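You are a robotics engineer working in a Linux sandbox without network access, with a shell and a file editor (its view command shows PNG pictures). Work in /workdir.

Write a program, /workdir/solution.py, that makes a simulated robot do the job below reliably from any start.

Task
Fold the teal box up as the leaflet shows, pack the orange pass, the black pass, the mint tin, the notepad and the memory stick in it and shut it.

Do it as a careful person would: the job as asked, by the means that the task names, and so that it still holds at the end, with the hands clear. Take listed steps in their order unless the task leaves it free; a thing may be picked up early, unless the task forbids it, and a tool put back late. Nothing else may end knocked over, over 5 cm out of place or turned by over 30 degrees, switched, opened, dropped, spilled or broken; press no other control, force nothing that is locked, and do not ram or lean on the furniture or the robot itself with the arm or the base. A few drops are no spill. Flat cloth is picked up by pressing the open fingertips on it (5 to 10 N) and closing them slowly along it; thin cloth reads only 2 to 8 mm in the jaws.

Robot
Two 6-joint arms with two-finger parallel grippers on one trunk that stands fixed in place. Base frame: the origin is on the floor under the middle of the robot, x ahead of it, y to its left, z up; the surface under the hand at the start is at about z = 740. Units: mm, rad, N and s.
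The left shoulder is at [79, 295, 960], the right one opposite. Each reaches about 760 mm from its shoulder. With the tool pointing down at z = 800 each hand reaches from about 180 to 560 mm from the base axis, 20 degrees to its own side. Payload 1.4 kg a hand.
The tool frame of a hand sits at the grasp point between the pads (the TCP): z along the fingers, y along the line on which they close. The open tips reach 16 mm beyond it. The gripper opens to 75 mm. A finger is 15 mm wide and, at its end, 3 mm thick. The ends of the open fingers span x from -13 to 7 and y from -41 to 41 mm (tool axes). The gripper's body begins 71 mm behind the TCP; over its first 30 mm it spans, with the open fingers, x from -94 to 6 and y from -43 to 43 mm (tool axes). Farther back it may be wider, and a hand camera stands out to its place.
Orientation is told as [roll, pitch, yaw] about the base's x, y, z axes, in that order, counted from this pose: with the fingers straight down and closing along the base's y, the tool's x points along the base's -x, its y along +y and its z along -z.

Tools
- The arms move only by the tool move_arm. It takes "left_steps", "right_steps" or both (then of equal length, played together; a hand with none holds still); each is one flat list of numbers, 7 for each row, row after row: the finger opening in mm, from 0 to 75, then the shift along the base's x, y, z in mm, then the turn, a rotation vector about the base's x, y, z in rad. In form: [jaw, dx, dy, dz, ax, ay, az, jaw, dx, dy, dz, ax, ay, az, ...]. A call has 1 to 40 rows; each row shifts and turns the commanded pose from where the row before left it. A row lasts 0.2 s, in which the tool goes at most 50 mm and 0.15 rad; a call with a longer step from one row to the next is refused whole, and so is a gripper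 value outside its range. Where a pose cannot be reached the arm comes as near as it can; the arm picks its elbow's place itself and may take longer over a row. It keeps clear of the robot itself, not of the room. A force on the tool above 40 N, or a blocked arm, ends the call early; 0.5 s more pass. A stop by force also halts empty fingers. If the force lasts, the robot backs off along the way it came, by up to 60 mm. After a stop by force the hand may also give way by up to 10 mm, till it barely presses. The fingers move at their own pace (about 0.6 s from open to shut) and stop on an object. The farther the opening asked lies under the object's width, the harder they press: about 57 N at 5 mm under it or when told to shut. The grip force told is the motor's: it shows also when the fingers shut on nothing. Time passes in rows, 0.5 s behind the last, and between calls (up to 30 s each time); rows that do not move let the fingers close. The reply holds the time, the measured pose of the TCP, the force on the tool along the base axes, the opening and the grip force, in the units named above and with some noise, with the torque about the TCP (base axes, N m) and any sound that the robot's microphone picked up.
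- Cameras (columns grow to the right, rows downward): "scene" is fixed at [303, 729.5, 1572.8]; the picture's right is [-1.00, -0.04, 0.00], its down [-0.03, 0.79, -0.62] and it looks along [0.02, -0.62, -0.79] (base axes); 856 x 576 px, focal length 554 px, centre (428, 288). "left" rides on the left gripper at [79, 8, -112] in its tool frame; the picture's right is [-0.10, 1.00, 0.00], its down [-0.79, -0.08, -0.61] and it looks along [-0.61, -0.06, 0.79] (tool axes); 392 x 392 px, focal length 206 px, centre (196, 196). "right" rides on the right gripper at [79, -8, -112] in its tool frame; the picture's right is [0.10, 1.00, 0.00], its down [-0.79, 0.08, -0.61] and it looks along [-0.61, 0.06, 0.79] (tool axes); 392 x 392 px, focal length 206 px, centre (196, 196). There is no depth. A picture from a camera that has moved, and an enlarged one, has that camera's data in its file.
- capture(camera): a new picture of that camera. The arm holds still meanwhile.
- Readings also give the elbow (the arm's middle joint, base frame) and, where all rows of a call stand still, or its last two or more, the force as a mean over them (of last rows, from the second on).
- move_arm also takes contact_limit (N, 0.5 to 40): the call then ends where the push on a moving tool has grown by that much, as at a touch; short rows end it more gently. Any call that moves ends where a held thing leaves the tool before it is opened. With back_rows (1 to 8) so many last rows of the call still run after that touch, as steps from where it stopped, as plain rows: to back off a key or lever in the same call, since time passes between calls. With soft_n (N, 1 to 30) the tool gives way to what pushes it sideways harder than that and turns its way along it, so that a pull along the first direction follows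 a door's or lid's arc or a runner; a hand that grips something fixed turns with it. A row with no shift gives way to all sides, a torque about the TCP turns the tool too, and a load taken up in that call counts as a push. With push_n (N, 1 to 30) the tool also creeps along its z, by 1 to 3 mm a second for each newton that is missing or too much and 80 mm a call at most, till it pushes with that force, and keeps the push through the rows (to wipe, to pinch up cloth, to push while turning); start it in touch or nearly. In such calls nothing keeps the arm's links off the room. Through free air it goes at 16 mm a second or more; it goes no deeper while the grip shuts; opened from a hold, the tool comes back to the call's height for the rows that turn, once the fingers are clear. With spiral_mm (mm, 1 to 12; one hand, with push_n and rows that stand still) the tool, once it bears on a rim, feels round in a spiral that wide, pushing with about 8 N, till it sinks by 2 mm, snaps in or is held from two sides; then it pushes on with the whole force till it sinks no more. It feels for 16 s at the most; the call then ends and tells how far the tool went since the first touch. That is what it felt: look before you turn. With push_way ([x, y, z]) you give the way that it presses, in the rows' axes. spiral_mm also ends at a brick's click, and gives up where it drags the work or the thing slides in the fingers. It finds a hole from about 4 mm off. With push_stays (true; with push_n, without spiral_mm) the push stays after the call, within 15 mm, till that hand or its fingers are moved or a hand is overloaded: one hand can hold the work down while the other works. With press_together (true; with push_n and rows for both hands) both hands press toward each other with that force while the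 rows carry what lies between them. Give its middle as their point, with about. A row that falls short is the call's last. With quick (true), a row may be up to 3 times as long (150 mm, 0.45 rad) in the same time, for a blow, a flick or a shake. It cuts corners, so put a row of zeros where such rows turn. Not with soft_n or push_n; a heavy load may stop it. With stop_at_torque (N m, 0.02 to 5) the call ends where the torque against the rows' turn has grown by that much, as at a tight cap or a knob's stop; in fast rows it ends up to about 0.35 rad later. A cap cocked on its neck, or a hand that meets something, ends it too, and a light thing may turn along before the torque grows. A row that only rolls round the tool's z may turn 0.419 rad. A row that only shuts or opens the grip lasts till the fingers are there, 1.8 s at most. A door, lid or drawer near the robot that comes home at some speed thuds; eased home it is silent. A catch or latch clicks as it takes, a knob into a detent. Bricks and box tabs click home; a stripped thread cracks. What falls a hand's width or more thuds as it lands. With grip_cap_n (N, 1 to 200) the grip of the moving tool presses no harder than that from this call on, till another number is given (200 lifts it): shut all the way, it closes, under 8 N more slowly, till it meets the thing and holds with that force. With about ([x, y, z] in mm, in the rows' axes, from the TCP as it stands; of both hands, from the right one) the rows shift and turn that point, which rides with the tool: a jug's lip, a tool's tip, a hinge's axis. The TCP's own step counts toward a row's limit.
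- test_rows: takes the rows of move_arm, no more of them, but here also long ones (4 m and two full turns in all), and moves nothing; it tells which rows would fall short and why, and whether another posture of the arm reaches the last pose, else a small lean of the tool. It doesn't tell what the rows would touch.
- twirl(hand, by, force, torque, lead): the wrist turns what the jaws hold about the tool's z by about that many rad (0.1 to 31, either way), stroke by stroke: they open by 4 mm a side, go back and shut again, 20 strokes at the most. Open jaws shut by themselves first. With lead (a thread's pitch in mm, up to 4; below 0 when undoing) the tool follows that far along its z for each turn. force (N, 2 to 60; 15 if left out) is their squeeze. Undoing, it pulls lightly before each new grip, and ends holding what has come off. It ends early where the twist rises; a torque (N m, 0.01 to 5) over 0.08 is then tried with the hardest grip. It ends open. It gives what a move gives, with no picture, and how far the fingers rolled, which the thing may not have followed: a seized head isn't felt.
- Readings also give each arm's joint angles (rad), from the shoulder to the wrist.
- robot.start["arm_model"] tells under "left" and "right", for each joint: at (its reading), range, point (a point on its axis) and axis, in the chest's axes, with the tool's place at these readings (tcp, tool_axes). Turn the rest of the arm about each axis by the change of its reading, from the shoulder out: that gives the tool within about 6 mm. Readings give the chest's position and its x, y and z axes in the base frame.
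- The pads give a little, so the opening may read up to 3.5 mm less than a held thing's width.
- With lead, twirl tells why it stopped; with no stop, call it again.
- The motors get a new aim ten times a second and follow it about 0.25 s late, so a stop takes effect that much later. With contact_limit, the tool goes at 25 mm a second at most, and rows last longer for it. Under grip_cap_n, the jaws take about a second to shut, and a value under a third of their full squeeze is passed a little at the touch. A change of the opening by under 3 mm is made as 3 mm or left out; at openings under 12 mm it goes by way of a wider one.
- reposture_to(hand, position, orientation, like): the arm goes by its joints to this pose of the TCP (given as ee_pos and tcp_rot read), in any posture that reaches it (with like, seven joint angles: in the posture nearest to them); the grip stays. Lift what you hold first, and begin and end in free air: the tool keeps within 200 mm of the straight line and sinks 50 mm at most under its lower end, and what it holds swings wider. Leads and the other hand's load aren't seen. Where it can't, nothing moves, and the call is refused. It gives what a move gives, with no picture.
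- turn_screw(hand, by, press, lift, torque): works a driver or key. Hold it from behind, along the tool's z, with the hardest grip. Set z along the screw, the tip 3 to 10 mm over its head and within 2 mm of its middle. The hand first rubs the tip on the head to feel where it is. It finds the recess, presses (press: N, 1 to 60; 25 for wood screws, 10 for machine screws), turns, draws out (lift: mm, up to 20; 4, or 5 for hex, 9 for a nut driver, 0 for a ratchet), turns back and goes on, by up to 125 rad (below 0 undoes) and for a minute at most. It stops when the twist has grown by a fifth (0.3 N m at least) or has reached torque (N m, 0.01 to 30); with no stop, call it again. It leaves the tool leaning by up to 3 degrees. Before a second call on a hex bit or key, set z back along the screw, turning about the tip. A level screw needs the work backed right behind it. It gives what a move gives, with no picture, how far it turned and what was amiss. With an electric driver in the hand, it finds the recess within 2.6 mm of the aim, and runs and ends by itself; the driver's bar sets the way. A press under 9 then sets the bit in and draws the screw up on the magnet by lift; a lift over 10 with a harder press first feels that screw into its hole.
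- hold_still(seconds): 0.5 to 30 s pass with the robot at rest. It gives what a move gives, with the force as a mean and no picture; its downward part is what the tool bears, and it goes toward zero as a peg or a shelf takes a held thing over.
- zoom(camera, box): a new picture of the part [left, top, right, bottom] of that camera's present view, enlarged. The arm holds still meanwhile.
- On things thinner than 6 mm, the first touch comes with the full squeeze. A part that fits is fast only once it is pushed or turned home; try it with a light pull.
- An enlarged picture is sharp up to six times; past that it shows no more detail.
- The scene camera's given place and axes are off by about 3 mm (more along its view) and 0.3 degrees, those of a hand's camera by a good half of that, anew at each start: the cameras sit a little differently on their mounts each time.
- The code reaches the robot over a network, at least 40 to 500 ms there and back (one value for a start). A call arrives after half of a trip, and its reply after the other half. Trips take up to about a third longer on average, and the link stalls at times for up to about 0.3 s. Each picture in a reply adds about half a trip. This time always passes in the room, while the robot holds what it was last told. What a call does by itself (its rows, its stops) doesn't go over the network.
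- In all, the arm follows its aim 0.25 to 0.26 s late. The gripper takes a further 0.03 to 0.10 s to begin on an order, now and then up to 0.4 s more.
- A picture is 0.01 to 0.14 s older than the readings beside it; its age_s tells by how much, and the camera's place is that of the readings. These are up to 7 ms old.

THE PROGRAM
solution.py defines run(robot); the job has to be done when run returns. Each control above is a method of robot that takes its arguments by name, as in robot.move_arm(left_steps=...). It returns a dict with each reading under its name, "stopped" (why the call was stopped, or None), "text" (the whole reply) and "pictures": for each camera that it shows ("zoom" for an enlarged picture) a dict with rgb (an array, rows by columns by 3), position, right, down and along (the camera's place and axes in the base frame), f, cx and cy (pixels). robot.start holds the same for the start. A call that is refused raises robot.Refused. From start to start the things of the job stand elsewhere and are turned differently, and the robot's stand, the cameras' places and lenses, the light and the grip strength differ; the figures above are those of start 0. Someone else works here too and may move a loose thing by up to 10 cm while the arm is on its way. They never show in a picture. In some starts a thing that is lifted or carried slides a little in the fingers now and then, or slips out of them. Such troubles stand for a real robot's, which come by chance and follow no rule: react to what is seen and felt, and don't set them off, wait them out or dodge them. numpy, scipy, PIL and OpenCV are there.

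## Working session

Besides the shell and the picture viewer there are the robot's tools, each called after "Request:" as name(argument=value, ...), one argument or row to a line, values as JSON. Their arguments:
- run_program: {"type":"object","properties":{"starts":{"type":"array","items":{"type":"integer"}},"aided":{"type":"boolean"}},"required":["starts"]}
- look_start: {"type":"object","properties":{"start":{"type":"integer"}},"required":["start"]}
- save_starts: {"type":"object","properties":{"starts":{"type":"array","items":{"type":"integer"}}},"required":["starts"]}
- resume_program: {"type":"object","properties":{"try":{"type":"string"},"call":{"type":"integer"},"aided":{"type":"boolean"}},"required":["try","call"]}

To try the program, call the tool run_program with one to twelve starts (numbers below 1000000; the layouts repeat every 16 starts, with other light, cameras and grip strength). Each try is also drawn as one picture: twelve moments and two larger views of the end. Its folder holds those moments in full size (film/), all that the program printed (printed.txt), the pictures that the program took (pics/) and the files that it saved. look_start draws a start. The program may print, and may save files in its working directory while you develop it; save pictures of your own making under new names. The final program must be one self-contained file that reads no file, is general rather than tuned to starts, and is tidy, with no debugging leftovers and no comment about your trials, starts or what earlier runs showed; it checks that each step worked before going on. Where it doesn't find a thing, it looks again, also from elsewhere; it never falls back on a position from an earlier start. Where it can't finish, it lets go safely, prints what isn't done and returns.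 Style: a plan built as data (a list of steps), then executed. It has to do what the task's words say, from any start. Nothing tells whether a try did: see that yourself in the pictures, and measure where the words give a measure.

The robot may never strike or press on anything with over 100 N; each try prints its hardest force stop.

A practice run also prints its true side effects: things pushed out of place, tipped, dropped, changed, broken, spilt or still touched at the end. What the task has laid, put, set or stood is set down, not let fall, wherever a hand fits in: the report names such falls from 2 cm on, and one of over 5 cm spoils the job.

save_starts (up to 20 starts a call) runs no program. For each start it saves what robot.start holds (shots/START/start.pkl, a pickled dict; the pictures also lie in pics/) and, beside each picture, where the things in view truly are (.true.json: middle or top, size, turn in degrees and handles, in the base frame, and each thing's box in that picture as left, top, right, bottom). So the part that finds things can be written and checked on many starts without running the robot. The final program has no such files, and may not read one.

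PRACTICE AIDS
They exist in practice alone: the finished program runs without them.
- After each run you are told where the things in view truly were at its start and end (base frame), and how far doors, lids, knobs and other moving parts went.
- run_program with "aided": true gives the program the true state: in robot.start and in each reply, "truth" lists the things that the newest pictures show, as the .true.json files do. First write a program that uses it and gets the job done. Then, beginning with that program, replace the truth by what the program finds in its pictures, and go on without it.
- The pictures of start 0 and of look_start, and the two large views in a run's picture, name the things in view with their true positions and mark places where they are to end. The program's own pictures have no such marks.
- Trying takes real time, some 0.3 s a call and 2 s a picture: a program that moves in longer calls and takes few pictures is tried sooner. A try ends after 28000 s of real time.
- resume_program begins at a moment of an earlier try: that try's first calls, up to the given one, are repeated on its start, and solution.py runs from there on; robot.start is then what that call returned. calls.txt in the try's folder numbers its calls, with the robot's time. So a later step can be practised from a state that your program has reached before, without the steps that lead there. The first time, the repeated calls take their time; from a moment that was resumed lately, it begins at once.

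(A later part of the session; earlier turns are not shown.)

View /tmp/a.png

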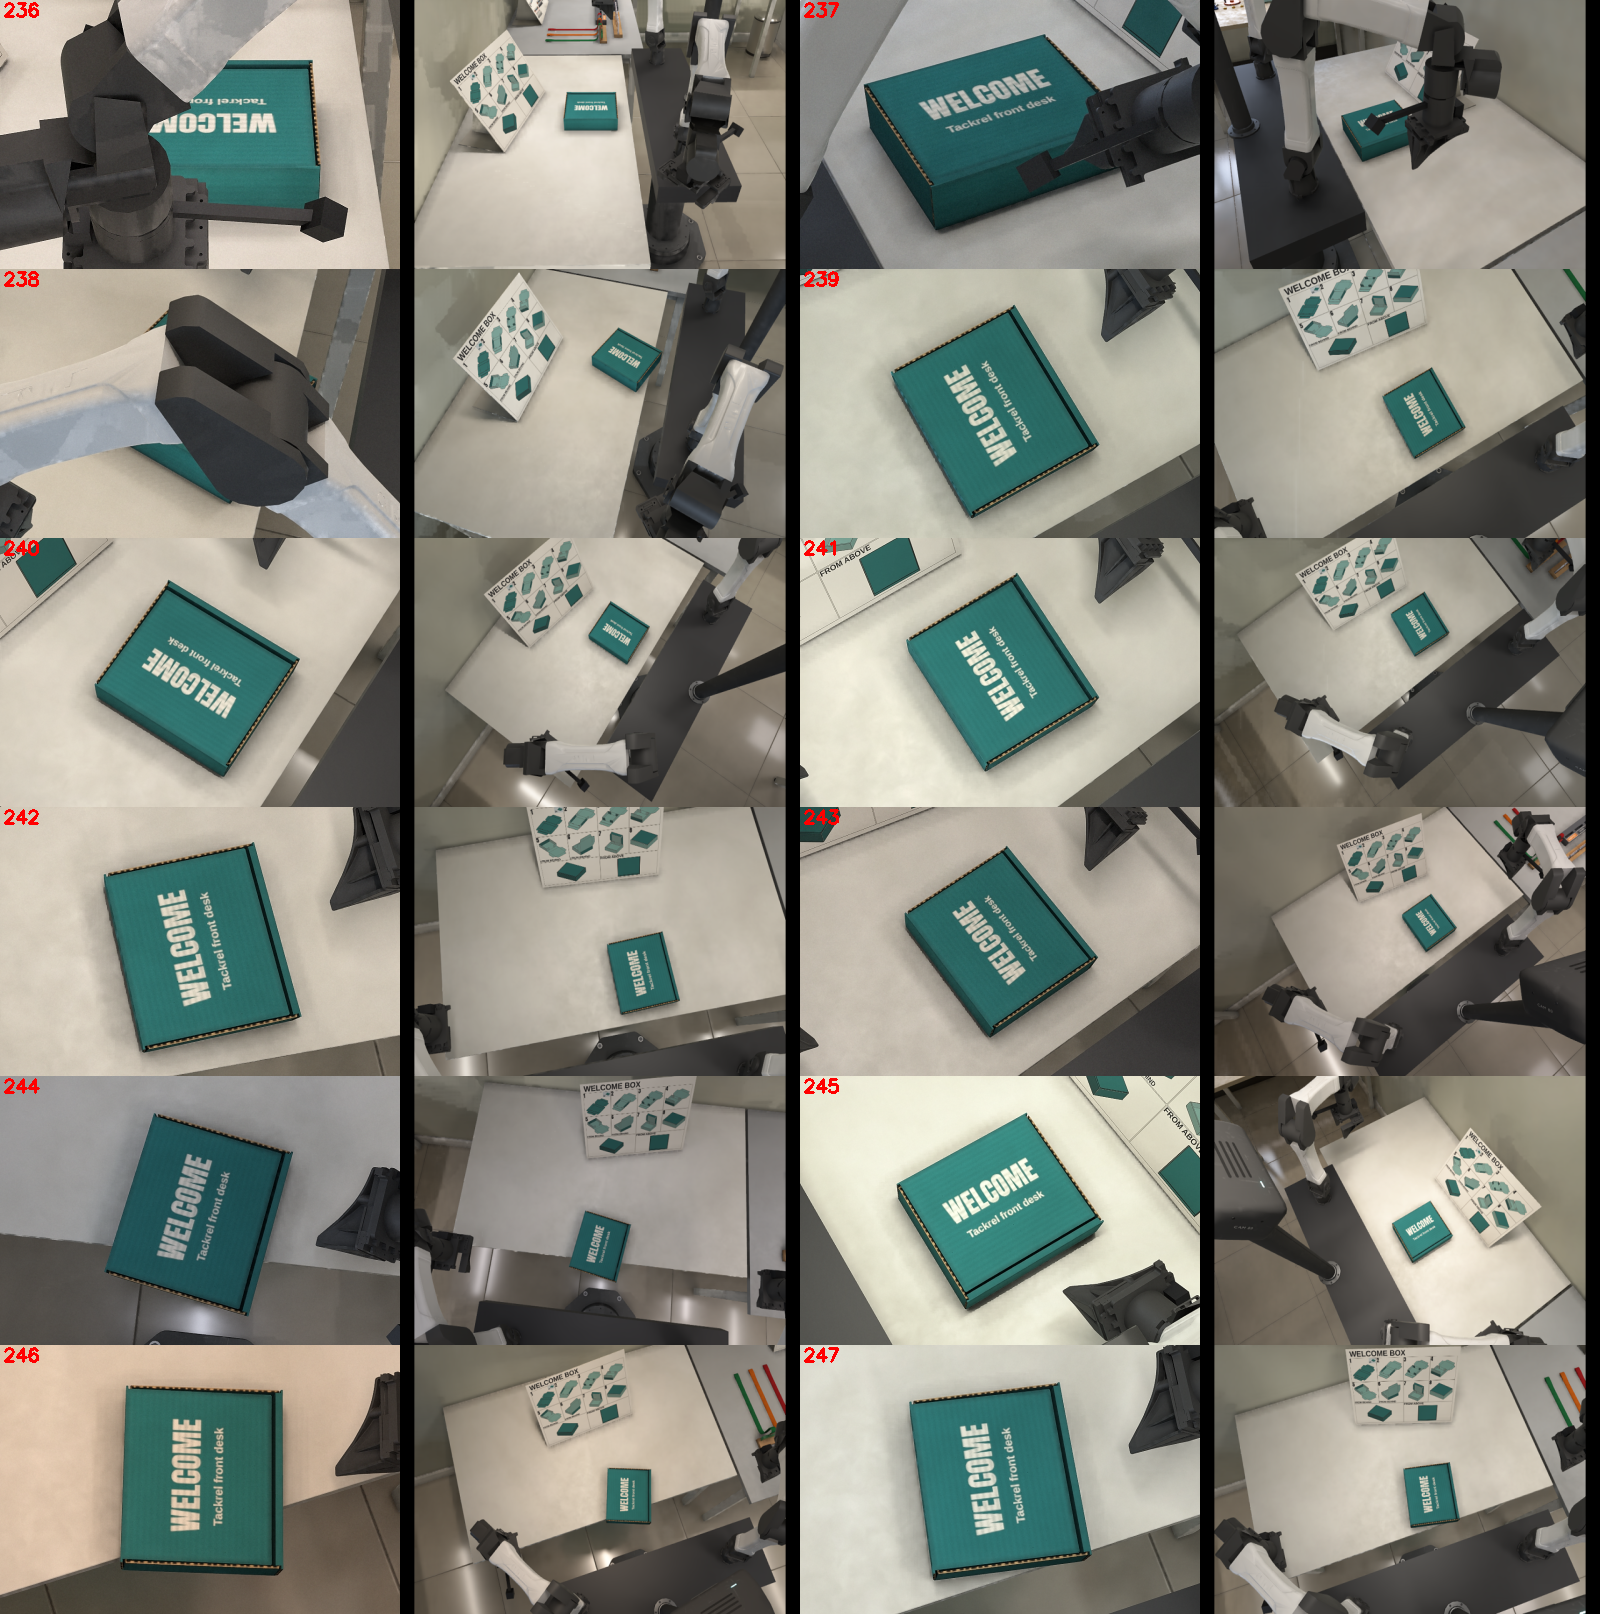

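View /tmp/b.png

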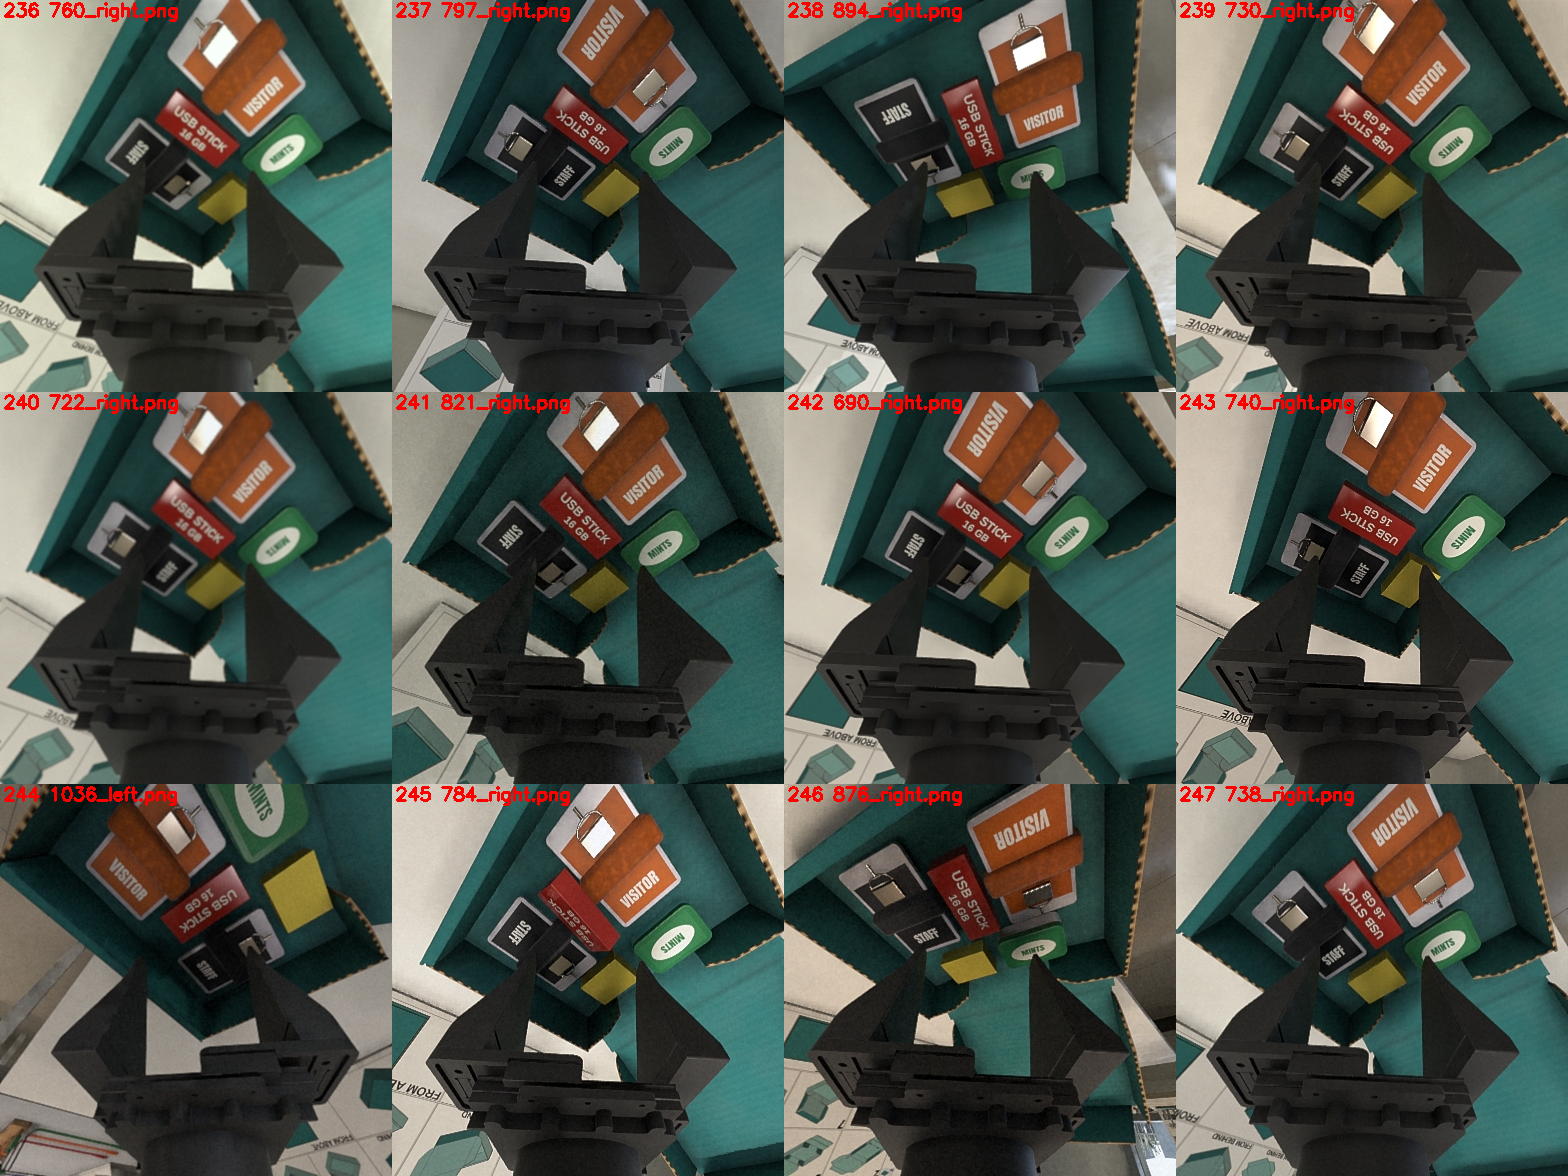

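```bash
cd /workdir/dev; ls ../runs/110_start243; cat work.py | sed -n 1,330p
```

```text
calls.txt
film
film.png
pics
printed.txt
solution.py


# ---------------------------------------------------------------- getting the box and the hands ready

class Job:
    """The robot at its table."""

    def __init__(self, robot):
        self.body, self.room = Body(robot), Room(Box(HOME))
        self.hands = Hands(self.body, self.room)
        self.eyes = Eyes(self.hands)
        self.content, self.doubted = 0.0, HOME
        self.done, self.ahead, self.chosen, self.failed = [], [], [], []

    def settle(self, step):
        """The best strokes for a step. Where the arms lack room for it or for those ahead, the box is slid first."""
        for slides_left in range(4, -1, -1):
            box, tasks = Box(HOME, self.room.box.angles), []
            for coming in {id(coming): coming for coming in [step] + self.ahead}.values():
                tasks.append(coming.ways(box, self.room))
                box = box.folded(coming.result)
            for ways in filter(None, tasks[0]):
                ways.dislikes += [0.4 * self.failed.count(stroke.how) for stroke in ways.strokes]
            here = [self.hands.best(*task, self.room.box.frame @ inv(HOME)) for task in tasks]
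            score = min(map(score_of, here)) if self.room.safe(self.room.box.frame) > 0 else -1
            flat = self.room.box.angles["back wall"] < 6
            frame = self.better_place(tasks, score) if score < self.content and slides_left and flat else None
            say(" settle", np.round([h[0] for h in here], 2).tolist(), *[f"{s.hand[0]}{s.how}" for s in here[0][1]], "" if frame is None else xyyaw(frame))
            if frame is None:
                break
            self.slide(frame)
            self.content = 0.08 * slides_left
        if not here[0][1]:
            raise Trouble("the arms have no room")
        self.content, self.ahead, self.chosen = min(here[0][0] - 0.15, 0.3), [], [stroke.how for stroke in here[0][1]]
        return here[0][1]

    def path_to(self, frame):
        """The box's states on its way to a frame."""
        box, middle = self.room.box, pose((0, 110, 0))
        return [box] + [Box(step @ inv(middle), box.angles) for step in between(box.frame @ middle, frame @ middle, 40, 0.2, 2)]

    def better_place(self, tasks, score):
        """The frame at which the box best suits some tasks, if getting it there is worth it."""
        room, hands, options = self.room, self.hands, []
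        square = np.pi * np.round(yaw_of(room.box.frame) / np.pi)
        things = {name: footprint(name, frame) for name, frame in room.things.items() if frame[2, 3] == TABLE}
        for x, y, yaw in grid(range(335, 520, 20), range(-180, 181, 30), np.radians((-20, -10, 0, 10, 20))):
            frame = flat_pose(x, y, square + yaw)
            if room.safe(frame) > 20 and distance(room.box.frame, frame, 0) < 220 and distance(room.box.frame, frame) > 10:
                near = [name for name, points in things.items() if room.box.distances(put(room.box.frame @ inv(frame), points)).min() < 16]
                cost = 0.06 + distance(room.box.frame, frame, 250) / 1000 + 0.2 * len(near)
                options += [(1 - cost, cost, frame)] * ("leaflet" not in near)
        for ways in filter(None, sum(tasks, ())):
            options = [(min(hope, hands.hope(ways, frame @ inv(HOME)) - cost), cost, frame) for hope, cost, frame in options]
            options = [option for option in options if option[0] > max(score, -0.4)]
        best = (score, None)
        for k, (hope, cost, frame) in enumerate(sorted(options, key=score_of, reverse=True)):
            if hope < best[0] + 0.05 or k >= (16 if best[0] > 0.2 else 150):
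                break
            cleared = room.in_the_way(self.path_to(frame)[1:])
            for task in tasks:
                if hope > best[0] + 0.05:
                    hope = min(hope, hands.best(*task, frame @ inv(HOME), cleared)[0] - cost)
            if hope > best[0] + 0.05 and all(self.free_spots(name, self.path_to(frame)) for name in cleared):
                best = (hope, frame)
        return best[1]

    def slide(self, frame):
        """Slides the box to a frame, with one hand pressed on its floor and the other on its lid."""
        hands = self.hands
        for name in self.room.in_the_way(self.path_to(frame)[1:]):
            self.eyes.inspect(name)
            self.bring(name, self.path_to(frame))
        boxes = self.path_to(frame)
        score, pair = hands.best(presses("lid", grid((-60, 0, 60), (200, 275)), boxes, 9, 4),
                                 presses("floor", grid((-55, 0, 55), (-45, 10)), boxes, 9, 4), np.eye(4))
        say(" slide", round(score, 2), *[f"{s.hand[0]}{s.how}" for s in pair])
        if not pair or self.room.in_the_way(boxes[1:], 3):
            raise Trouble("the hands can't slide the box")
        hands.arrive({s.hand: s.come[0].pose for s in pair}, dict.fromkeys(HANDS, 0))
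        hands.together({s.hand: s.press[0].landing() for s in pair})
        for k in [*range(1, len(boxes)), -1, -1, -1]:
            ends = {s.hand: (hands.arm[s.hand].goal, s.press[k].pose) for s in pair}
            rows = max(distance(*poses, 0) for poses in ends.values()) // 8 + 1
            if k > 0 or max(np.hypot(*hands.lag(hand)[:2]) for hand in HANDS) > 4:
                for hand, arm in hands.arm.items():
                    arm.trim[:2] += np.clip(0.8 * hands.lag(hand)[:2], -10, 10)
                hands.together({s.hand: [s.press[k]._replace(pose=p, pace=12) for p in between(*ends[s.hand], 99, 9, rows)] for s in pair})
        for arm in hands.arm.values():
            arm.trim = np.zeros(6)
        hands.together({s.hand: [s.press[-1]._replace(push=s.press[0].push)] * 2 + s.press[-1].lifting() + [s.press[-1].hover(85)] for s in pair})
        self.room.box = boxes[-1]
        self.eyes.see()

    def approach(self, step):
        """Takes the hands over the start of a step's strokes, and gives the strokes as aimed by a look from there."""
        strokes = self.settle(step)
        for _ in range(3):
            planned, goals = self.room.box, {s.hand: s.come[0].pose for s in strokes}
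            far = lambda: max(distance(self.hands.arm[s.hand].goal, goals[s.hand]) for s in strokes) > 60
            unseen = far()
            self.hands.only(goals, {s.hand: s.jaw for s in strokes})
            if unseen:
                self.eyes.see()
            if np.abs(self.room.box.corners() - planned.corners()).max() > 14:
                strokes = self.settle(step)
            elif not far():
                break
        self.hands.only({s.hand: s.come[0].pose for s in strokes}, {s.hand: s.jaw for s in strokes})
        return [s.placed(s.hand, self.eyes.move_for(s.hand)) for s in strokes]

    def take_hold(self, step):
        """Has one hand hold the box and takes the other to its work."""
        work, hold = self.approach(step)
        point = hold.press[0]
        if hold.jaw:
            shut = point._replace(jaw=1)
            self.hands.follow(hold.hand, hold.come + [point.clear(FREE, 10)] * 2 + [shut.clear(FREE)] * 6 + [shut], grip_cap_n=20)
        else:
            self.hands.follow(hold.hand, hold.come + point.landing())
        self.hands.follow(work.hand, work.come)
        return work, hold

    def let_go(self, work, hold):
        self.hands.relax(work.hand, work.leave)
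        point = hold.press[0]
        self.hands.relax(hold.hand, ([point.clear(FREE)._replace(jaw=hold.jaw)] * 4 if hold.jaw else point.lifting()) + hold.come)

    def suited(self, name, frames, boxes, least):
        """The best of some frames for a thing, in easy reach and clear of the box in some states, each with a dislike."""
        room, spots = self.room, []
        for frame in frames:
            points = footprint(name, frame)
            others = min(off_block(points, thing, SIZES[other]).min() for other, thing in room.things.items() if other != name)
            from_box = min(box.distances(points).min() for box in boxes)
            if min(others, from_box) > least and frame[0, 3] >= max(room.edge + 40, 260) and room.span[0] <= frame[1, 3] <= room.span[1]:
                spots.append((frame, (max(130 - from_box, 0) + max(50 - others, 0) + max(stretch(frame) - 490, 0)) / 150 + abs(frame[0, 3] - 400) / 700))
        return sorted(spots, key=lambda spot: spot[1])[:5]

    def free_spots(self, name, boxes):
        """Frames on the table to which a thing may be carried, each with a dislike."""
        now = self.room.things[name]
        arm = self.hands.arm[nearer(now[:3, 3])]
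        places = grid(range(270, 565, 25), arm.side * np.arange(max(np.multiply(self.room.span, arm.side)), 150, -35))
        spots = []
        for turn in (0, -0.6, 0.6, np.pi / 2):
            frames = [flat_pose(*place, yaw_of(now) + turn + np.radians(bearing(arm, place) - bearing(arm, now[:, 3]))) for place in places]
            spots += [(frame, dislike + abs(turn) / 5) for frame, dislike in self.suited(name, [f for f in frames if stretch(f) < 520], boxes, 20)]
        return spots

    def bring(self, name, boxes=None):
        """Puts a thing where it is easy to take, clear of the box; one that no hand can grip is drawn along the table."""
        hands, room, frame = self.hands, self.room, self.room.things[name]
        boxes = boxes or [room.box.folded({"back wall": 0, "lid": 0})]
        if not self.carry(name, self.free_spots(name, boxes)) and frame[2, 3] == TABLE:
            goals = self.suited(name, [pose(80 * rot(turn * UP)[:, 0]) @ frame for turn in np.radians(range(0, 360, 30))], boxes, 8)[:3]
            heading = bearing(hands.arm[nearer(frame[:3, 3])], frame[:, 3])
            for work in hands.best(drags(room.box, name, frame, heading, goals), None, np.eye(4))[1] if goals else ():
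                say(" drag", name, work.how)
                hands.only({work.hand: work.come[0].pose}, {work.hand: 0})
                top, end = work.press
                hands.follow(work.hand, top.landing() + [end] + end.lifting() + [end.hover()])
                room.things[name] = pose(gap(top.pose, end.pose)[:3] * (1, 1, 0)) @ frame

    def carry(self, name, goals):
        """Carries a thing to one of some frames. Tells whether a hand had room for that."""
        hands, room, eyes = self.hands, self.room, self.eyes
        packed = {other: frame for other, frame in room.things.items() if frame[2, 3] > TABLE and other != name}
        ways = carries(room.box, name, room.things[name], goals, packed.items()) if goals else None
        strokes = hands.best(ways, None, np.eye(4), packed)[1] if ways else []
        if not strokes:
            return False
        (work,) = strokes
        hand, arm, (_, goal) = work.hand, hands.arm[work.hand], work.how
        say(" carry", name, hand, work.how[0], "lean", np.degrees(np.arccos(-work.take[0].pose[2, 2])).round(), xyyaw(goal).round())
        take, up = self.pick(name, work)
        width, lay, over, other = arm.width, work.lay[0], work.over[0], hands.arm[OTHER[hand]]
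        load = put(inv(take.pose), footprint(name, room.things[name]))
        path = hands.route(hand, up.pose, over.pose, width, balls(other, other.goal, 75)[0], load, [name])[1]
        if self.body.move({hand: [up._replace(pace=8)] + [Point(step, pace=25) for step in path] + [over]}):
            self.body.anchor(hand)
            lay, over, goal = take, up, room.things[name]
        elif goal[2, 3] > TABLE:
            planned = room.box.frame
            eyes.see(visits=0)
            goal, lay = room.box.frame @ inv(planned) @ goal, lay.placed(eyes.move_for(hand, planned))
        hands.follow(hand, [over, lay.clear(24 * UP, 10)])
        arm.trim[:2] += np.clip(hands.lag(hand)[:2], -4, 4)
        hands.follow(hand, [lay.clear(9 * UP, 6), lay._replace(pace=3), lay])
        if arm.width < width - 9:
            raise Trouble(f"the {name} slipped out")
        room.things[name] = goal
        room.laid.add(name)
        lay = lay.clear(-UP * min(hands.lag(hand)[2] + 1, 0))
        hands.follow(hand, [lay] + [lay._replace(jaw=arm.width + 8)] * 4)
        hands.follow(hand, [lay.clear(20 * UP, 6), over, over.hover(95)._replace(jaw=75)])
        view = eyes.take(hand)
        for other in packed:
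            eyes.spot(other, view)
        if not eyes.spot(name, view):
            eyes.inspect(name)
        return True

    def pick(self, name, work):
        """Grips a thing after a last look at it. Gives the point of the grip, and one above it."""
        hands, room, (width, _) = self.hands, self.room, work.how
        planned = room.things[name]
        hands.only({work.hand: work.come[0].pose}, {work.hand: 75})
        likeness = self.eyes.spot(name, self.eyes.take(work.hand), 0.5)
        seen = min((room.things[name] @ pose(r=rot(half * UP)) for half in (0, np.pi)), key=lambda frame: distance(frame, planned))
        stayed = distance(seen, planned, 50) < 15
        if likeness < 0.8:
            # A poor match can only confirm the place; failing that, it takes two close looks that agree.
            stayed = likeness and distance(seen, planned, 0) < 10 or distance(self.doubted, planned, 0) < 10
            seen = self.doubted = room.things[name] = planned
        if not stayed:
            raise Trouble(f"the {name} may have moved")
        take, up = (point.placed(seen @ inv(planned)) for point in work.take + work.come)
        wide = min(width + (10 if seen[2, 3] > TABLE else 24), 75)
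        room.laid.discard(name)
        hands.follow(work.hand, [point._replace(jaw=wide) for point in (up, up, take.clear(22 * UP), take.clear(FREE, 4), take.clear(FREE))])
        hands.follow(work.hand, [take.clear(FREE)._replace(jaw=0)] * 7, grip_cap_n=10)
        say("  grip", hands.arm[work.hand].width, hands.lag(work.hand).round())
        held, (_, breadth, height) = hands.arm[work.hand].width, SIZES[name]
        fits_on_its_side = abs(held - height) < 2 and breadth < 40
        if abs(held - width) > 7 and not fits_on_its_side:
            raise Trouble(f"the {name} isn't gripped as meant")
        return take, up if seen[2, 3] > TABLE else take.hover(36)


# ---------------------------------------------------------------- the steps

@dataclass
class Step:
    """Something to do to a part of the box, or to a thing. Ahead counts the later steps that the box's place should suit too."""
    name: str
    peak: float = 0
    enough: float = 0
    ahead: int = 0
    tries = 6

    @property
    def names(self):
        return FRONT[1:] if self.name == "wall top" else (self.name,)

    @property
    def result(self):
        return dict.fromkeys(self.names, (rest_after(self.peak) + 4) / len(self.names))

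    @property
    def ranges(self):
        return {self.names: (0, rest_after(self.peak) + 16)}

    def lack(self, room):
        """By how much the step falls short of being done."""
        return self.enough - sum(room.box.angles[name] for name in self.names)

    def check(self, job, expected):
        job.room.box = job.room.box.folded(expected)
        angles = job.room.box.angles
        job.eyes.see({names: limits for names, limits in self.ranges.items() if angles.get(names, 0) < limits[1] + 30})


class Fold(Step):
    """One hand lifts a short panel by its edge, stroke by stroke, and then bends it over."""
    tries, squeezes = 20, (12, 15, 9, 18)

    def ways(self, box, room):
        strokes, flat = [], box.folded(dict.fromkeys(self.names, 0))
        straight = [y for x, y in PANELS[self.names[-1]][3] if x == LENGTH[self.names[-1]]]
        for how in grid((-90, 90), (-20, -12, 0, 12, 20), (-26, -13, 0, 13, 26) if self.name == "wall top" else (-40, -20, 0, 20, 40)):
            fingers = Straddle(flat, self.name, *how)
            jaw = fingers.length + 14
            land = fingers.land(6, jaw)[-1]
            bend = fingers.rocking(14, jaw)[2:5:2] + [fingers.pry(14, jaw - 4)[-1], fingers.over(12, 120)]
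            bend += [fingers.over(44, 125), fingers.over(44, self.peak)] * (self.peak > 120)
            if min(straight) + 10 < fingers.along < max(straight) - 10:
                strokes.append(Stroke(jaw, [PANELS[self.name][0], *self.names], abs(fingers.lean) / 40 + abs(fingers.along) / 1000, how,
                                      come=[land.hover(80)], bend=[land] + bend))
        return Ways(strokes), None

    def do(self, job):
        (work,) = job.approach(self)
        fingers = Straddle(Box(work.move @ HOME, job.room.box.angles), self.name, *work.how)
        rest = (self.lift if fingers.angle < 52 else self.bend)(job.hands, job.hands.arm[work.hand], fingers)
        job.hands.follow(work.hand, [Point(job.hands.arm[work.hand].goal).hover(70)] + work.come)
        self.check(job, dict.fromkeys(self.names, max(rest, fingers.angle) / len(self.names)))

    def lift(self, hands, arm, fingers):
        back, flat = 14, fingers.angle < 8
        width = back + fingers.span
        *down, met = fingers.meet(back, width)
        hands.follow(arm.hand, down)
        shift = (NUDGE - hands.trace(arm.hand, met, 2)) * met.way
        arm.trim, fingers.box = np.zeros(6), Box(pose(shift) @ fingers.box.frame, fingers.box.angles)
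        self.squeezes = self.squeezes[1:] + self.squeezes[:1]
        for less in (0, 3.2, 6.4):
            stand = fingers.point(back, -3.5 if flat else -1, width - less, press=24 if flat else 21, thrust=3)
            hands.follow(arm.hand, [stand] + [stand._replace(jaw=stand.jaw - 3.2)] * 2, grip_cap_n=self.squeezes[-1] if flat else 15)
            say("  stand", np.linalg.norm(shift).round(1), round(width), arm.width, arm.squeeze, hands.lag(arm.hand).round(), hands.body.reply[arm.hand + "_contact_force"])
            if arm.squeeze > 4 or not flat:
                break
        widths = [round(width), arm.width]  # DEV
        for _ in range(0 if flat else 5):
            if back + 0.6 * fingers.length < arm.width < width + 1:
                width = arm.width - 2
                hands.follow(arm.hand, fingers.rocking(back, arm.width))
                widths.append(arm.width)  # DEV
        upright = arm.width <= back + 0.74 * fingers.length
        if upright:
            hands.follow(arm.hand, [fingers.point(back, -1, width, thrust=2, squeeze=5) for width in np.arange(arm.width, back + 3, -4)])
            widths.append(arm.width)  # DEV
        hands.follow(arm.hand, fingers.pry(back, arm.width, 24 if flat else 19))
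        if arm.squeeze > 3:
            hands.body.wait(5)
        say("  lift", *widths, arm.width, "G", hands.body.reply[arm.hand + "_grip_force"])
        hands.follow(arm.hand, fingers.release(back, 27, arm.width, min(back + fingers.span + 13, 75)))
        return rest_after(112 if upright else fingers.angle + 35)

    def bend(self, hands, arm, fingers):
        back = min(46, 66 - fingers.span)
        closing = [fingers.point(back, 0, width, squeeze=1) for width in np.arange(70, back + 2, -5)]
        over = [fingers.over(back, angle) for angle in np.arange(self.peak, 89, -6)]
        hands.follow(arm.hand, fingers.land(back, 75) + closing + over[::-1] + over[:1] * 2, grip_cap_n=18)
        hands.body.wait(9)
        say("  bend", arm.width, tangle(self.name), "G", hands.body.reply[arm.hand + "_grip_force"])
        hands.follow(arm.hand, over[1::2] + fingers.release(back, 0, back + 2, 75))
        self.peak = min(self.peak + 3, 172)
        return rest_after(self.peak)
```

```bash
cd /workdir/dev; cat work.py | sed -n 330,740p
```

```text
        return rest_after(self.peak)


class Push(Step):
    """One hand pushes an ear or a raised side far over and keeps it there a while; the other holds the box."""

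    @property
    def ears(self):
        return [name for name, panel in PANELS.items() if panel[0] == self.name]

    @property
    def result(self):
        return super().result | (dict.fromkeys(self.ears, -30) or {PANELS[self.name][0]: 86})

    @property
    def ranges(self):
        bent_back = self.ears or [self.name.replace("front", "back")]
        return dict.fromkeys(bent_back, (-55, 15)) | {self.name: (-45 * ("ear" in self.name), 110)}

    def ways(self, box, room):
        name, strokes = self.name, []
        if "ear" in name:
            box = box.folded({PANELS[name][0]: 85})
            holds = wall_holds(box, PANELS[name][0])
            options = [(tool(yaw, *lean), (40, np.sign(box.poses[name][2, 1]) * 4), lean[0] / 150, (yaw, *lean))
                       for yaw, lean in grid(range(0, 360, 45), [(0, 0)] + grid((18, 28), range(0, 360, 45)))]
        else:
            holds = floor_holds(box, box.folded({name: self.peak}))
            options = [(leaning(box.creases[name], yaw, -lean, tilt), (40, along), (abs(tilt) + abs(lean - 10)) / 150 + abs(abs(yaw) - 90) / 300, (yaw, lean, tilt, along))
                       for yaw, lean, tilt, along in grid((-120, -90, -60, 60, 90, 120), (-10, 0, 10, 20), (-18, 0, 18), (-45, 0, 45))]
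        for r, spot, dislike, how in options:
            push = pushing(box, name, self.peak, r, spot)
            after = sprung(box, push[-1].box)
            back = [point.clear(FREE, 10) for point in pushing(after.folded({name: after.angles[name] - 10}), name, self.peak, r, spot, 3)[2::-1]]
            first, last = (point.clear(-14 * unit(point.way * (1, 1, 0))) for point in (push[0], back[-1]))
            strokes.append(Stroke(0, [name], dislike, how, come=[first.hover(85), first], push=push, leave=back + [last, last.hover(85)]))
        return Ways(strokes), holds

    def do(self, job):
        work, hold = job.take_hold(self)
        job.hands.follow(work.hand, work.push[:-2])
        job.hands.trace(work.hand, work.push[-2])
        job.hands.trace(work.hand, work.push[-1], 1)
        job.body.wait(11)
        say("  push", self.peak, tangle(self.name), "trim", job.hands.arm[work.hand].trim[:3].round())
        job.let_go(work, hold)
        self.check(job, self.result)
        if self.lack(job.room) < 15:
            self.peak = min(self.peak + 4 + self.lack(job.room), 168)


class RaiseFront(Step):
    """One hand takes the inner wall and draws the front wall up by it."""
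    ranges = {"front wall": (0, 90), FRONT[1:]: (10, 120)}

    def ways(self, box, room):
        crease, strokes = box.creases[self.name], []
        front, slope = box.angles[self.name], sum(box.angles[name] for name in FRONT)
        for how in grid((-90, 90), (-18, 0, 18), (-25, 0, 25), (105, 115, 125)):
            yaw, tilt, along, last = how

            def point(front, slope, pull, jaw):
                state = box.folded({self.name: front} | dict.fromkeys(FRONT[1:], (slope - front) / 2))
                grip = at(put(state.poses["inner wall"], (34, along, 0)), leaning(crease, yaw, slope - 90, tilt))
                return Point(grip, state.poses[self.name][:3, :3] @ (pull / 2, 0, pull), 6, state, state.poses[self.name][:3, 2], jaw)
            first, end = point(front, slope, 0, 26), point(self.result[self.name], 90, 0, 26)
            lift = [point(angle, np.interp(angle, (0, self.peak), (90, last)), 4, 1) for angle in np.linspace(front, self.peak, 6)[1:]]
            above = first.clear(-45 * first.pose[:3, 2])
            strokes.append(Stroke(26, FRONT, abs(tilt) / 100 + (125 - last) / 150, how, come=[above.hover(), above], reach=[first],
                                  lift=lift, leave=[end._replace(jaw=1)] + [end] * 4 + [end.hover(115)]))
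        return Ways(strokes), floor_holds(box, lift[-1].box, 20)

    def do(self, job):
        work, hold = job.take_hold(self)
        job.hands.follow(work.hand, work.reach + [work.reach[0]._replace(jaw=1)] * 5 + work.lift[:-1], grip_cap_n=20)
        job.hands.trace(work.hand, work.lift[-1], 2)
        say("  front", *map(tangle, FRONT), job.hands.arm[work.hand].width)
        job.let_go(work, hold)
        self.check(job, self.result)


class RollIn(Step):
    """One finger rolls the inner wall over the ears while the other backs the front wall; the palm presses the tabs home."""
    result, names, tries = LATCHED, FRONT, 9
    ranges = {"front wall": (20, 95), FRONT[1:]: (30, 170)}

    def ways(self, box, room):
        crease, strokes = box.creases[self.name], []
        outward, done = crease[:3, 0], box.folded(self.result)
        front, least = box.angles[self.name], box.angles["wall top"] + box.angles["inner wall"]
        # the front wall's angle, the bend of its top, the spot on the inner wall, the tool's lean, the other finger's gap and its push
        steps = [(front, least, 22, 36, 45, 0), ((front + 66) / 2, (least + 96) / 2, 24, 36, 45, 0), (66, 96, 26, 36, 42, 0),
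                 (68, 96, 27, 36, 30, 0), (70, 96, 28, 36, 20, 0), (72, 95, 28, 36, 10, 0), (76, 92, 28, 36, 0, 4), (90, 80, 28, 36, 0, 6),
                 (90, 100, 28, 26, 0, 3), (89, 118, 28, 15, 1, 0), (90, 135, 33, 8, 2, 0), (90, 148, 40, -2, 1, 0), (90, 153, 46, -11, 0, 0)]
        for yaw in (-90, 90):
            side, roll = np.sign(leaning(crease, yaw, 0, 0)[:, 0] @ crease[:3, 1]), []
            for angle, bend, spot, lean, slack, backing in steps if least < 150 else [(90, least, 40, 0, 25, 0), steps[-1]]:
                bend = max(bend, least if least > 150 else min(least, 184 - angle))
                state = box.folded({self.name: angle, "wall top": bend / 2, "inner wall": bend / 2})
                r, normal = leaning(crease, yaw, -lean, 0), state.poses["inner wall"][:3, 2]
                tip = put(state.poses["inner wall"], (spot, side * 45, -CARD / 2))
                across = r[:, 1] * np.sign(r[:, 1] @ outward)
                wall = state.poses[self.name]
                to_rim = put(wall, (LENGTH[self.name], 0, -CARD / 2)) - tip
                width = min(max(to_rim @ across, to_rim @ wall[:3, 2] / min(across @ wall[:3, 2], -0.3)) + slack, 75)
                heel = vec(-np.clip(20 * r[2, 0], -6, 6), -np.sign(r[:, 1] @ outward) * (width / 2 + 3 * np.clip((110 - bend) / 40, 0, 1)), 16)
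                push = np.clip((bend - least) / 10, 0, 5) * (normal if slack > 5 else normal * UP) - backing * outward
                roll.append(Point(at(tip, r, heel), push, 5, state, normal, width))
            # the fingertips' place and height, their swing outward and along the wall, the pace, the jaws
            astride = [Point(at(put(crease, (out, side * 45, height)), leaning(crease, yaw, swing, side * tilt)), FREE, pace, done, FREE, jaw, PALM)
                       for out, height, swing, tilt, pace, jaw in ((0, 12, 11, 0, 3, 6.5), (-3.4, 10, 0, 0, 1, 6.5), (-3.4, 14, 0, 0, 6, 13),
                       (-3.4, 18, 0, 10, 6, 13), (-3.4, 23, 0, 21, 6, 13), (-3.4, 18, 0, 21, 6, None), (-3.4, 24, 0, 21, 6, 24))]
            first = roll[0].clear(-15 * roll[0].way * (1, 1, 0))
            strokes.append(Stroke(75, (*FRONT, "left front ear", "right front ear", "palm"), 0, (yaw,), come=[first.hover(125), first], roll=roll,
                                  pinch=astride[:2], tilt=astride[2:5], seat=astride[5:6], leave=astride[6:] * 3 + [astride[6].hover(95)]))
        return Ways(strokes), floor_holds(box, done)

    def do(self, job):
        work, hold = job.take_hold(self)
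        hands, hand, arm = job.hands, work.hand, job.hands.arm[work.hand]
        hands.follow(hand, work.roll, grip_cap_n=20)
        say("  roll", arm.width, *map(tangle, FRONT), hands.lag(hand).round())
        for again in (False, True, True) if np.hypot(*hands.lag(hand)[:2]) < 11 else ():
            if 14 <= arm.width < 30 or not again:
                hands.follow(hand, [work.pinch[0]._replace(jaw=arm.width + 12)] * 4 * again + work.pinch[:1] * 4, grip_cap_n=36)
                say("  swung", arm.width, *map(tangle, FRONT), hands.lag(hand).round())
                hands.follow(hand, work.pinch[1:] * 3)
                say("  pinch", arm.width, *map(tangle, FRONT), hands.lag(hand).round())
        if arm.width < 14 and hands.lag(hand)[2] > -27:
            hands.follow(hand, [work.pinch[1]._replace(jaw=13)] * 3)
            hands.follow(hand, work.tilt)
            self.seat(hands, arm, work.seat[0])
        else:
            work.leave = [work.roll[-1].clear(FREE)._replace(jaw=75)] * 4 + work.come[:1]
        job.let_go(work, hold)
        self.check(job, {self.name: 55, "wall top": 50, "inner wall": 50})

    def seat(self, hands, arm, point):
        """Presses the wall's top till the tabs click, while a light grip keeps them over their slots."""
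        def press(jaw, cap):
            raised = point.clear(5 * UP, 6)
            hands.follow(arm.hand, [raised] + [raised._replace(jaw=13)] * 3 + [raised._replace(jaw=jaw)] * 5, grip_cap_n=cap)
            hands.follow(arm.hand, [point._replace(push=-force * UP) for force in (0, 24, 24, 28, 28, 31, 31, 0)])
            say("  seat", jaw, arm.width, arm.squeeze, *map(tangle, FRONT), hands.body.heard)

        for jaw, cap in [(6.5, 12), (8.8, 36), (0, 12)] * 4:
            if hands.body.heard.count("click") < 2:
                press(jaw, cap)
        press(10, 36)

    def check(self, job, expected):
        if "click" in job.body.heard:
            job.room.box = job.room.box.folded(LATCHED)
            job.eyes.see()
        else:
            super().check(job, expected)
            if job.room.box.angles[self.name] > 80:
                job.room.box = job.room.box.folded({"wall top": 60, "inner wall": 95})


class RaiseBack(Step):
    """One hand takes the lid by a wing and draws it up, and the back wall with it, so that its crease gives."""
    result = {"back wall": 14, "lid": -3}
    ranges = {"back wall": (0, 45)}

    def ways(self, box, room):
        crease, strokes = box.creases[self.name], []
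        for wing, last in grid(("left lid wing", "right lid wing"), (0, 12, 24)):
            def point(back, pull, jaw):
                state = box.folded({self.name: back})
                r = leaning(crease, 180, np.interp(back, (0, 80), (-15, last)), 0)
                spot = put(state.poses[wing], (30, 8 if "left" in wing else -8, 0))
                return Point(at(spot, r, (0, 0, 6)), state.poses["lid"][:3, :3] @ (pull, 0, pull), 8, state, FREE, jaw)
            first, end = point(box.angles[self.name], 0, 28), point(22, 0, 28)
            lift = [point(back, pull, 1) for back, pull in ((15, 2), (30, 2), (45, 2), (self.peak, 2), (40, 0), (22, 0))]
            strokes.append(Stroke(28, [wing], (24 - last) / 150, (wing, last), come=[first.clear(-60 * first.pose[:3, 2]), first],
                                  lift=lift, leave=[end] * 4 + [end.clear(-70 * end.pose[:3, 2])]))
        return Ways(strokes), floor_holds(box, lift[3].box, 20, grid((-60, 0, 60), (-35, 0)))

    def do(self, job):
        work, hold = job.take_hold(self)
        job.hands.follow(work.hand, [work.come[-1]._replace(jaw=1)] * 5, grip_cap_n=20)
        job.hands.follow(work.hand, work.lift)
        job.let_go(work, hold)
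        self.check(job, self.result)


class StandBack(Step):
    """One hand pushes the lid till the back wall stands upright, and keeps it there a while; the other holds the box down."""
    result = {"back wall": 42, "lid": 0}
    ranges = {"back wall": (10, 70), "lid": (-10, 20)}
    names = ("back wall", "lid")

    def ways(self, box, room):
        # The fingertips have to get under the lid's end, so they aim low.
        strokes, box = [], box.folded({self.name: min(box.angles[self.name], RaiseBack.result[self.name])})
        for dislike, how, _, come, swing in lid_pushes(box, lid_path(box)[:-2]):
            strokes.append(Stroke(0, LID, dislike, how, come=come, swing=swing, leave=[point.clear(FREE, 10) for point in (come + swing)[::-1]]))
        return Ways(strokes), floor_holds(box, swing[-1].box, 20, grid((-60, 0, 60), (-35, 0)))

    def do(self, job):
        work, hold = job.take_hold(self)
        job.hands.follow(work.hand, work.swing)
        job.body.wait(5)
        say("  stood", lstate(), job.hands.lag(work.hand).round())
        job.let_go(work, hold)
        self.check(job, self.result)


@dataclass
class Fetch:
    """A thing that lies at the end of the arms' reach is put nearer."""
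    name: str
    ahead, tries, result = 0, 5, {}

    def lack(self, room):
        return float(stretch(room.things[self.name]) > 535)

    def do(self, job):
        job.eyes.inspect(self.name)
        job.bring(self.name)
        job.eyes.inspect(self.name)

    def check(self, job, expected):
        job.eyes.see()
        job.eyes.inspect(self.name)


@dataclass
class Pack(Fetch):
    """A hand lays a thing on the box's floor, at a place and a yaw of the box's axes, clear of the lid's wings and flap."""
    place: tuple
    yaw: float
    tries = 8

    def goals(self, frame):
        return [(frame @ pose((*self.place, CARD), rot(np.radians(self.yaw + half) * UP)), 0) for half in (0, 180)]

    def ways(self, box, room):
        goals = self.goals(box.frame)
        return carries(box, self.name, goals[0][0], goals[:1], hands=[nearer(room.things[self.name][:3, 3])]), None

    def lack(self, room):
        u, v, _ = put(inv(room.box.frame), footprint(self.name, room.things[self.name])).T
        return max(np.abs(u).max() - 94, -76 - v.min(), v.max() - 88, self.name not in room.laid)

    def do(self, job):
        def spare(frame):
            points = footprint(self.name, self.goals(frame)[0][0])
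            return min([6] + [off_block(points, room.things[other], size).min() for other in room.laid - {self.name} for size in blocks(other)])

        room = job.room
        job.eyes.inspect(self.name)
        frames = [room.box.frame @ pose((aside, 0, 0)) for aside in range(-6, 7, 2)]
        if not job.carry(self.name, self.goals(max(frames, key=lambda frame: spare(frame) - distance(frame, room.box.frame) / 3))):
            job.bring(self.name)


class Shut(Step):
    """One hand pushes the back wall up and the lid over; the other holds the front wall, then tucks the flap in behind it."""
    result = dict.fromkeys((*LID, "left back ear", "right back ear"), 91)
    ranges = {("back wall", "lid"): (0, 184), "back wall": (0, 92), "lid": (-10, 94)}
    names, tries = ("back wall", "lid"), 4

    def ways(self, box, room):
        return Ways(list(self.swings(box))), Ways(list(self.tucks(box)))

    def swings(self, box):
        back, lid = box.angles["back wall"], box.angles["lid"]
        bent = [(back, lid, 145), (max(back, 70), lid, 145), (92, 58, 145), (91, 58, 110)]
        steps, behind, palm = (lid_path(box), 50, ()) if lid < 12 else (bent, 130, ("palm",))
        for dislike, how, point, come, swing in lid_pushes(box, steps + [(90, 57, 60)], behind):
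            shut = [point(90, angle, 60)._replace(pace=3) for angle in (65, 67, 72, 76, 81, 86, 91)]
            yield Stroke(0, LID + palm, dislike, how, come=come, swing=swing, lower=shut[:5], shut=shut[5:])

    def tucks(self, box):
        front = box.creases["front wall"]
        # the fingertips' place before the front wall and their height, their push, their pace
        path = ((16, 70, 0, 10), (26, 105, 0, 10), (5, 102.5, 0, 6), (-16.5, 87, 3.5, 6), (-15, 73, 3, 3), (-13.5, 63, 3, 3),
                (-12, 61, 2, 2.5), (8, 66.5, 0, 4), (58, 98, 0, 15))
        for how in grid((-90, 90), (-18, 0, 18), (-45, 0, 45)):
            yaw, tilt, along = how
            r = leaning(front, yaw, -47, tilt)
            press = Point(tiptoe(put(front, (-3.6, along, 55.5)), r), -15 * UP, 8, box)
            points = [Point(at(put(front, (out, along, height)), r), -force * front[:3, 0], pace, box) for out, height, force, pace in path]
            yield Stroke(0, (*FRONT, "left front ear", "right front ear"), abs(tilt) / 100 + abs(along) / 500, how,
                         come=[press.hover(100)], rise=points[:2], tuck=points[2:7], leave=points[7:], press=[press])

    def do(self, job):
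        work, hold = job.take_hold(self)
        hands = job.hands
        hands.follow(work.hand, work.swing)
        say("  swing", lstate(), hands.lag(work.hand).round())
        tucked = hands.lag(work.hand)[2] > -18 and self.tuck(job, work, hold)
        hands.follow(hold.hand, hold.leave)
        if tucked:
            hands.follow(work.hand, work.shut + [work.shut[-1]._replace(push=-10 * UP)] * 2)
            job.body.wait(12)
            say("  91", lstate(), hands.lag(work.hand).round())
            hands.relax(work.hand, work.shut[-1].lifting())
        hands.relax(work.hand, [point.clear(FREE) for point in (work.come + work.swing)[::-1]])
        self.check(job, self.result if tucked else {"back wall": 35, "lid": 30})

    def tuck(self, job, work, hold):
        """Brings the lid down while a finger pushes the flap in, the farther the longer it stands on the wall. Tells if it went in."""
        def sunk():
            return hands.lag(work.hand)[2] > max(-6, hands.lag(hold.hand)[2] - 12)

        hands, arm = job.hands, job.hands.arm[work.hand]
        job.room.box = job.room.box.folded({"back wall": 90, "lid": 57})
        job.eyes.see({"lid": (48, 66)}, visits=0)
        plate, late = job.room.box.poses["lid"], np.radians(np.clip(56.5 - job.room.box.angles["lid"], -3, 3))
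        work.lower, work.shut = ([point.placed(pose(113 * late * plate[:3, 2])) for point in part] for part in (work.lower, work.shut))
        hands.follow(hold.hand, [hold.press[0].clear(3 * UP)] + hold.rise)
        for lid, flap in zip(work.lower, hold.tuck):
            hands.together({work.hand: [lid], hold.hand: [flap]})
            if hands.lag(work.hand)[2] < -1 and lid.box.angles["lid"] < 74:
                arm.trim[2] = max(arm.trim[2] + hands.lag(work.hand)[2] - 1, -12)
                hands.follow(work.hand, [lid])
            say("  tuck", lstate(), hands.lag(work.hand).round(), hands.lag(hold.hand).round())
        for more in range(4, 29, 4):
            if not sunk():
                hands.together({work.hand: [work.lower[2]], hold.hand: [flap.placed(pose(more * unit(flap.push)))] * 2})
                hands.follow(work.hand, [lid])
                say("  more", lstate(), hands.lag(work.hand).round(), hands.lag(hold.hand).round())
        if sunk():
            return True
        hands.relax(work.hand, work.swing[-1:])
        return False


PACKING = [
    Pack("orange pass", place=(-55, -21), yaw=0),
    Pack("black pass", place=(55, -21), yaw=0),
    Pack("mint tin", place=(-37, 56), yaw=0),
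    Pack("notepad", place=(39, 56), yaw=0),
    Pack("memory stick", place=(0, -10), yaw=90),
]
EARS = [
    Push("left front ear", peak=142, enough=74, ahead=1),
    Push("left back ear", peak=158, enough=87),
    Push("right front ear", peak=137, enough=74, ahead=1),
    Push("right back ear", peak=158, enough=87),
]
WINGS = [
    Fold("right lid wing", peak=157, enough=87),
    Fold("left lid wing", peak=161, enough=87),
]
# A step that comes a second time is looked at afresh, and done again only if it has come undone.
PLAN = [
    *[Fetch(step.name) for step in PACKING],
    Fold("right side", peak=112, enough=50, ahead=1),
    Push("right side", peak=155, enough=86),
    Fold("left side", peak=112, enough=50, ahead=1),
    Push("left side", peak=155, enough=86),
    *EARS,
    Fold("wall top", peak=112, enough=48, ahead=6),
    *EARS,
    RaiseFront("front wall", peak=80, enough=25),
    RollIn("front wall", enough=265),
    *WINGS,
    Fold("lid flap", peak=133, enough=72),
    *WINGS,
    RaiseBack("back wall", peak=58, enough=8, ahead=12),
    StandBack("back wall", enough=28),
    *PACKING,
    *PACKING,
    Shut("lid", enough=174),
]


def run(robot):
    job, plan = Job(robot), copy.deepcopy(PLAN)
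    try:
        job.eyes.survey()
        execute(job, plan)
    except Exception as trouble:
        print(f"Not done: {', '.join(f'{type(step).__name__} {step.name}' for step in plan)}; {trouble}.")
        job.hands.retreat()


def execute(job, plan):
    """Takes the steps off the plan as they get done."""
    while plan:
        step = plan[0]
        if stage(job, plan): return  # DEV
        job.content, job.failed = 0.55, []
        job.ahead = [coming for coming in plan[1:1 + step.ahead] if coming not in job.done]
        doubtful = step in job.done
        for _ in range(step.tries):
            try:
                if doubtful:
                    step.check(job, {})
                if step.lack(job.room) <= 0:
                    break
                doubtful = False
                step.do(job)
            except Trouble:
                say("TROUBLE", sys.exc_info()[1])
                doubtful = True
                job.failed += job.chosen
                job.hands.retreat()
        if step.lack(job.room) > 6:
            raise Trouble(f"the {step.name} doesn't stay as it should")
        job.done.append(plan.pop(0))
    job.hands.only()
```

```bash
cd /workdir/dev; cat sheet.py; python3 sheet.py 110_start245 735 770 5 320
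```

```text
import sys,glob,cv2,numpy as np,os
run,a,b=sys.argv[1],int(sys.argv[2]),int(sys.argv[3]); cols=int(sys.argv[4]) if len(sys.argv)>4 else 4; S=int(sys.argv[5]) if len(sys.argv)>5 else 392
fs=[f for f in sorted(glob.glob(f'/workdir/runs/{run}/pics/*.png'),key=lambda f:int(os.path.basename(f).split('_')[0])) if a<=int(os.path.basename(f).split('_')[0])<=b]
ims=[]
for f in fs:
    im=cv2.imread(f); s=S/max(im.shape[:2]); im=cv2.resize(im,None,fx=s,fy=s,interpolation=cv2.INTER_AREA); c=np.zeros((S,S,3),np.uint8); c[:im.shape[0],:im.shape[1]]=im[:S,:S]
    cv2.putText(c,os.path.basename(f)[:-4],(3,14),0,.5,(0,255,255),1); ims.append(c)
while len(ims)%cols: ims.append(ims[0]*0)
cv2.imwrite('/tmp/a.png',np.vstack([np.hstack(ims[k:k+cols]) for k in range(0,len(ims),cols)]))
```

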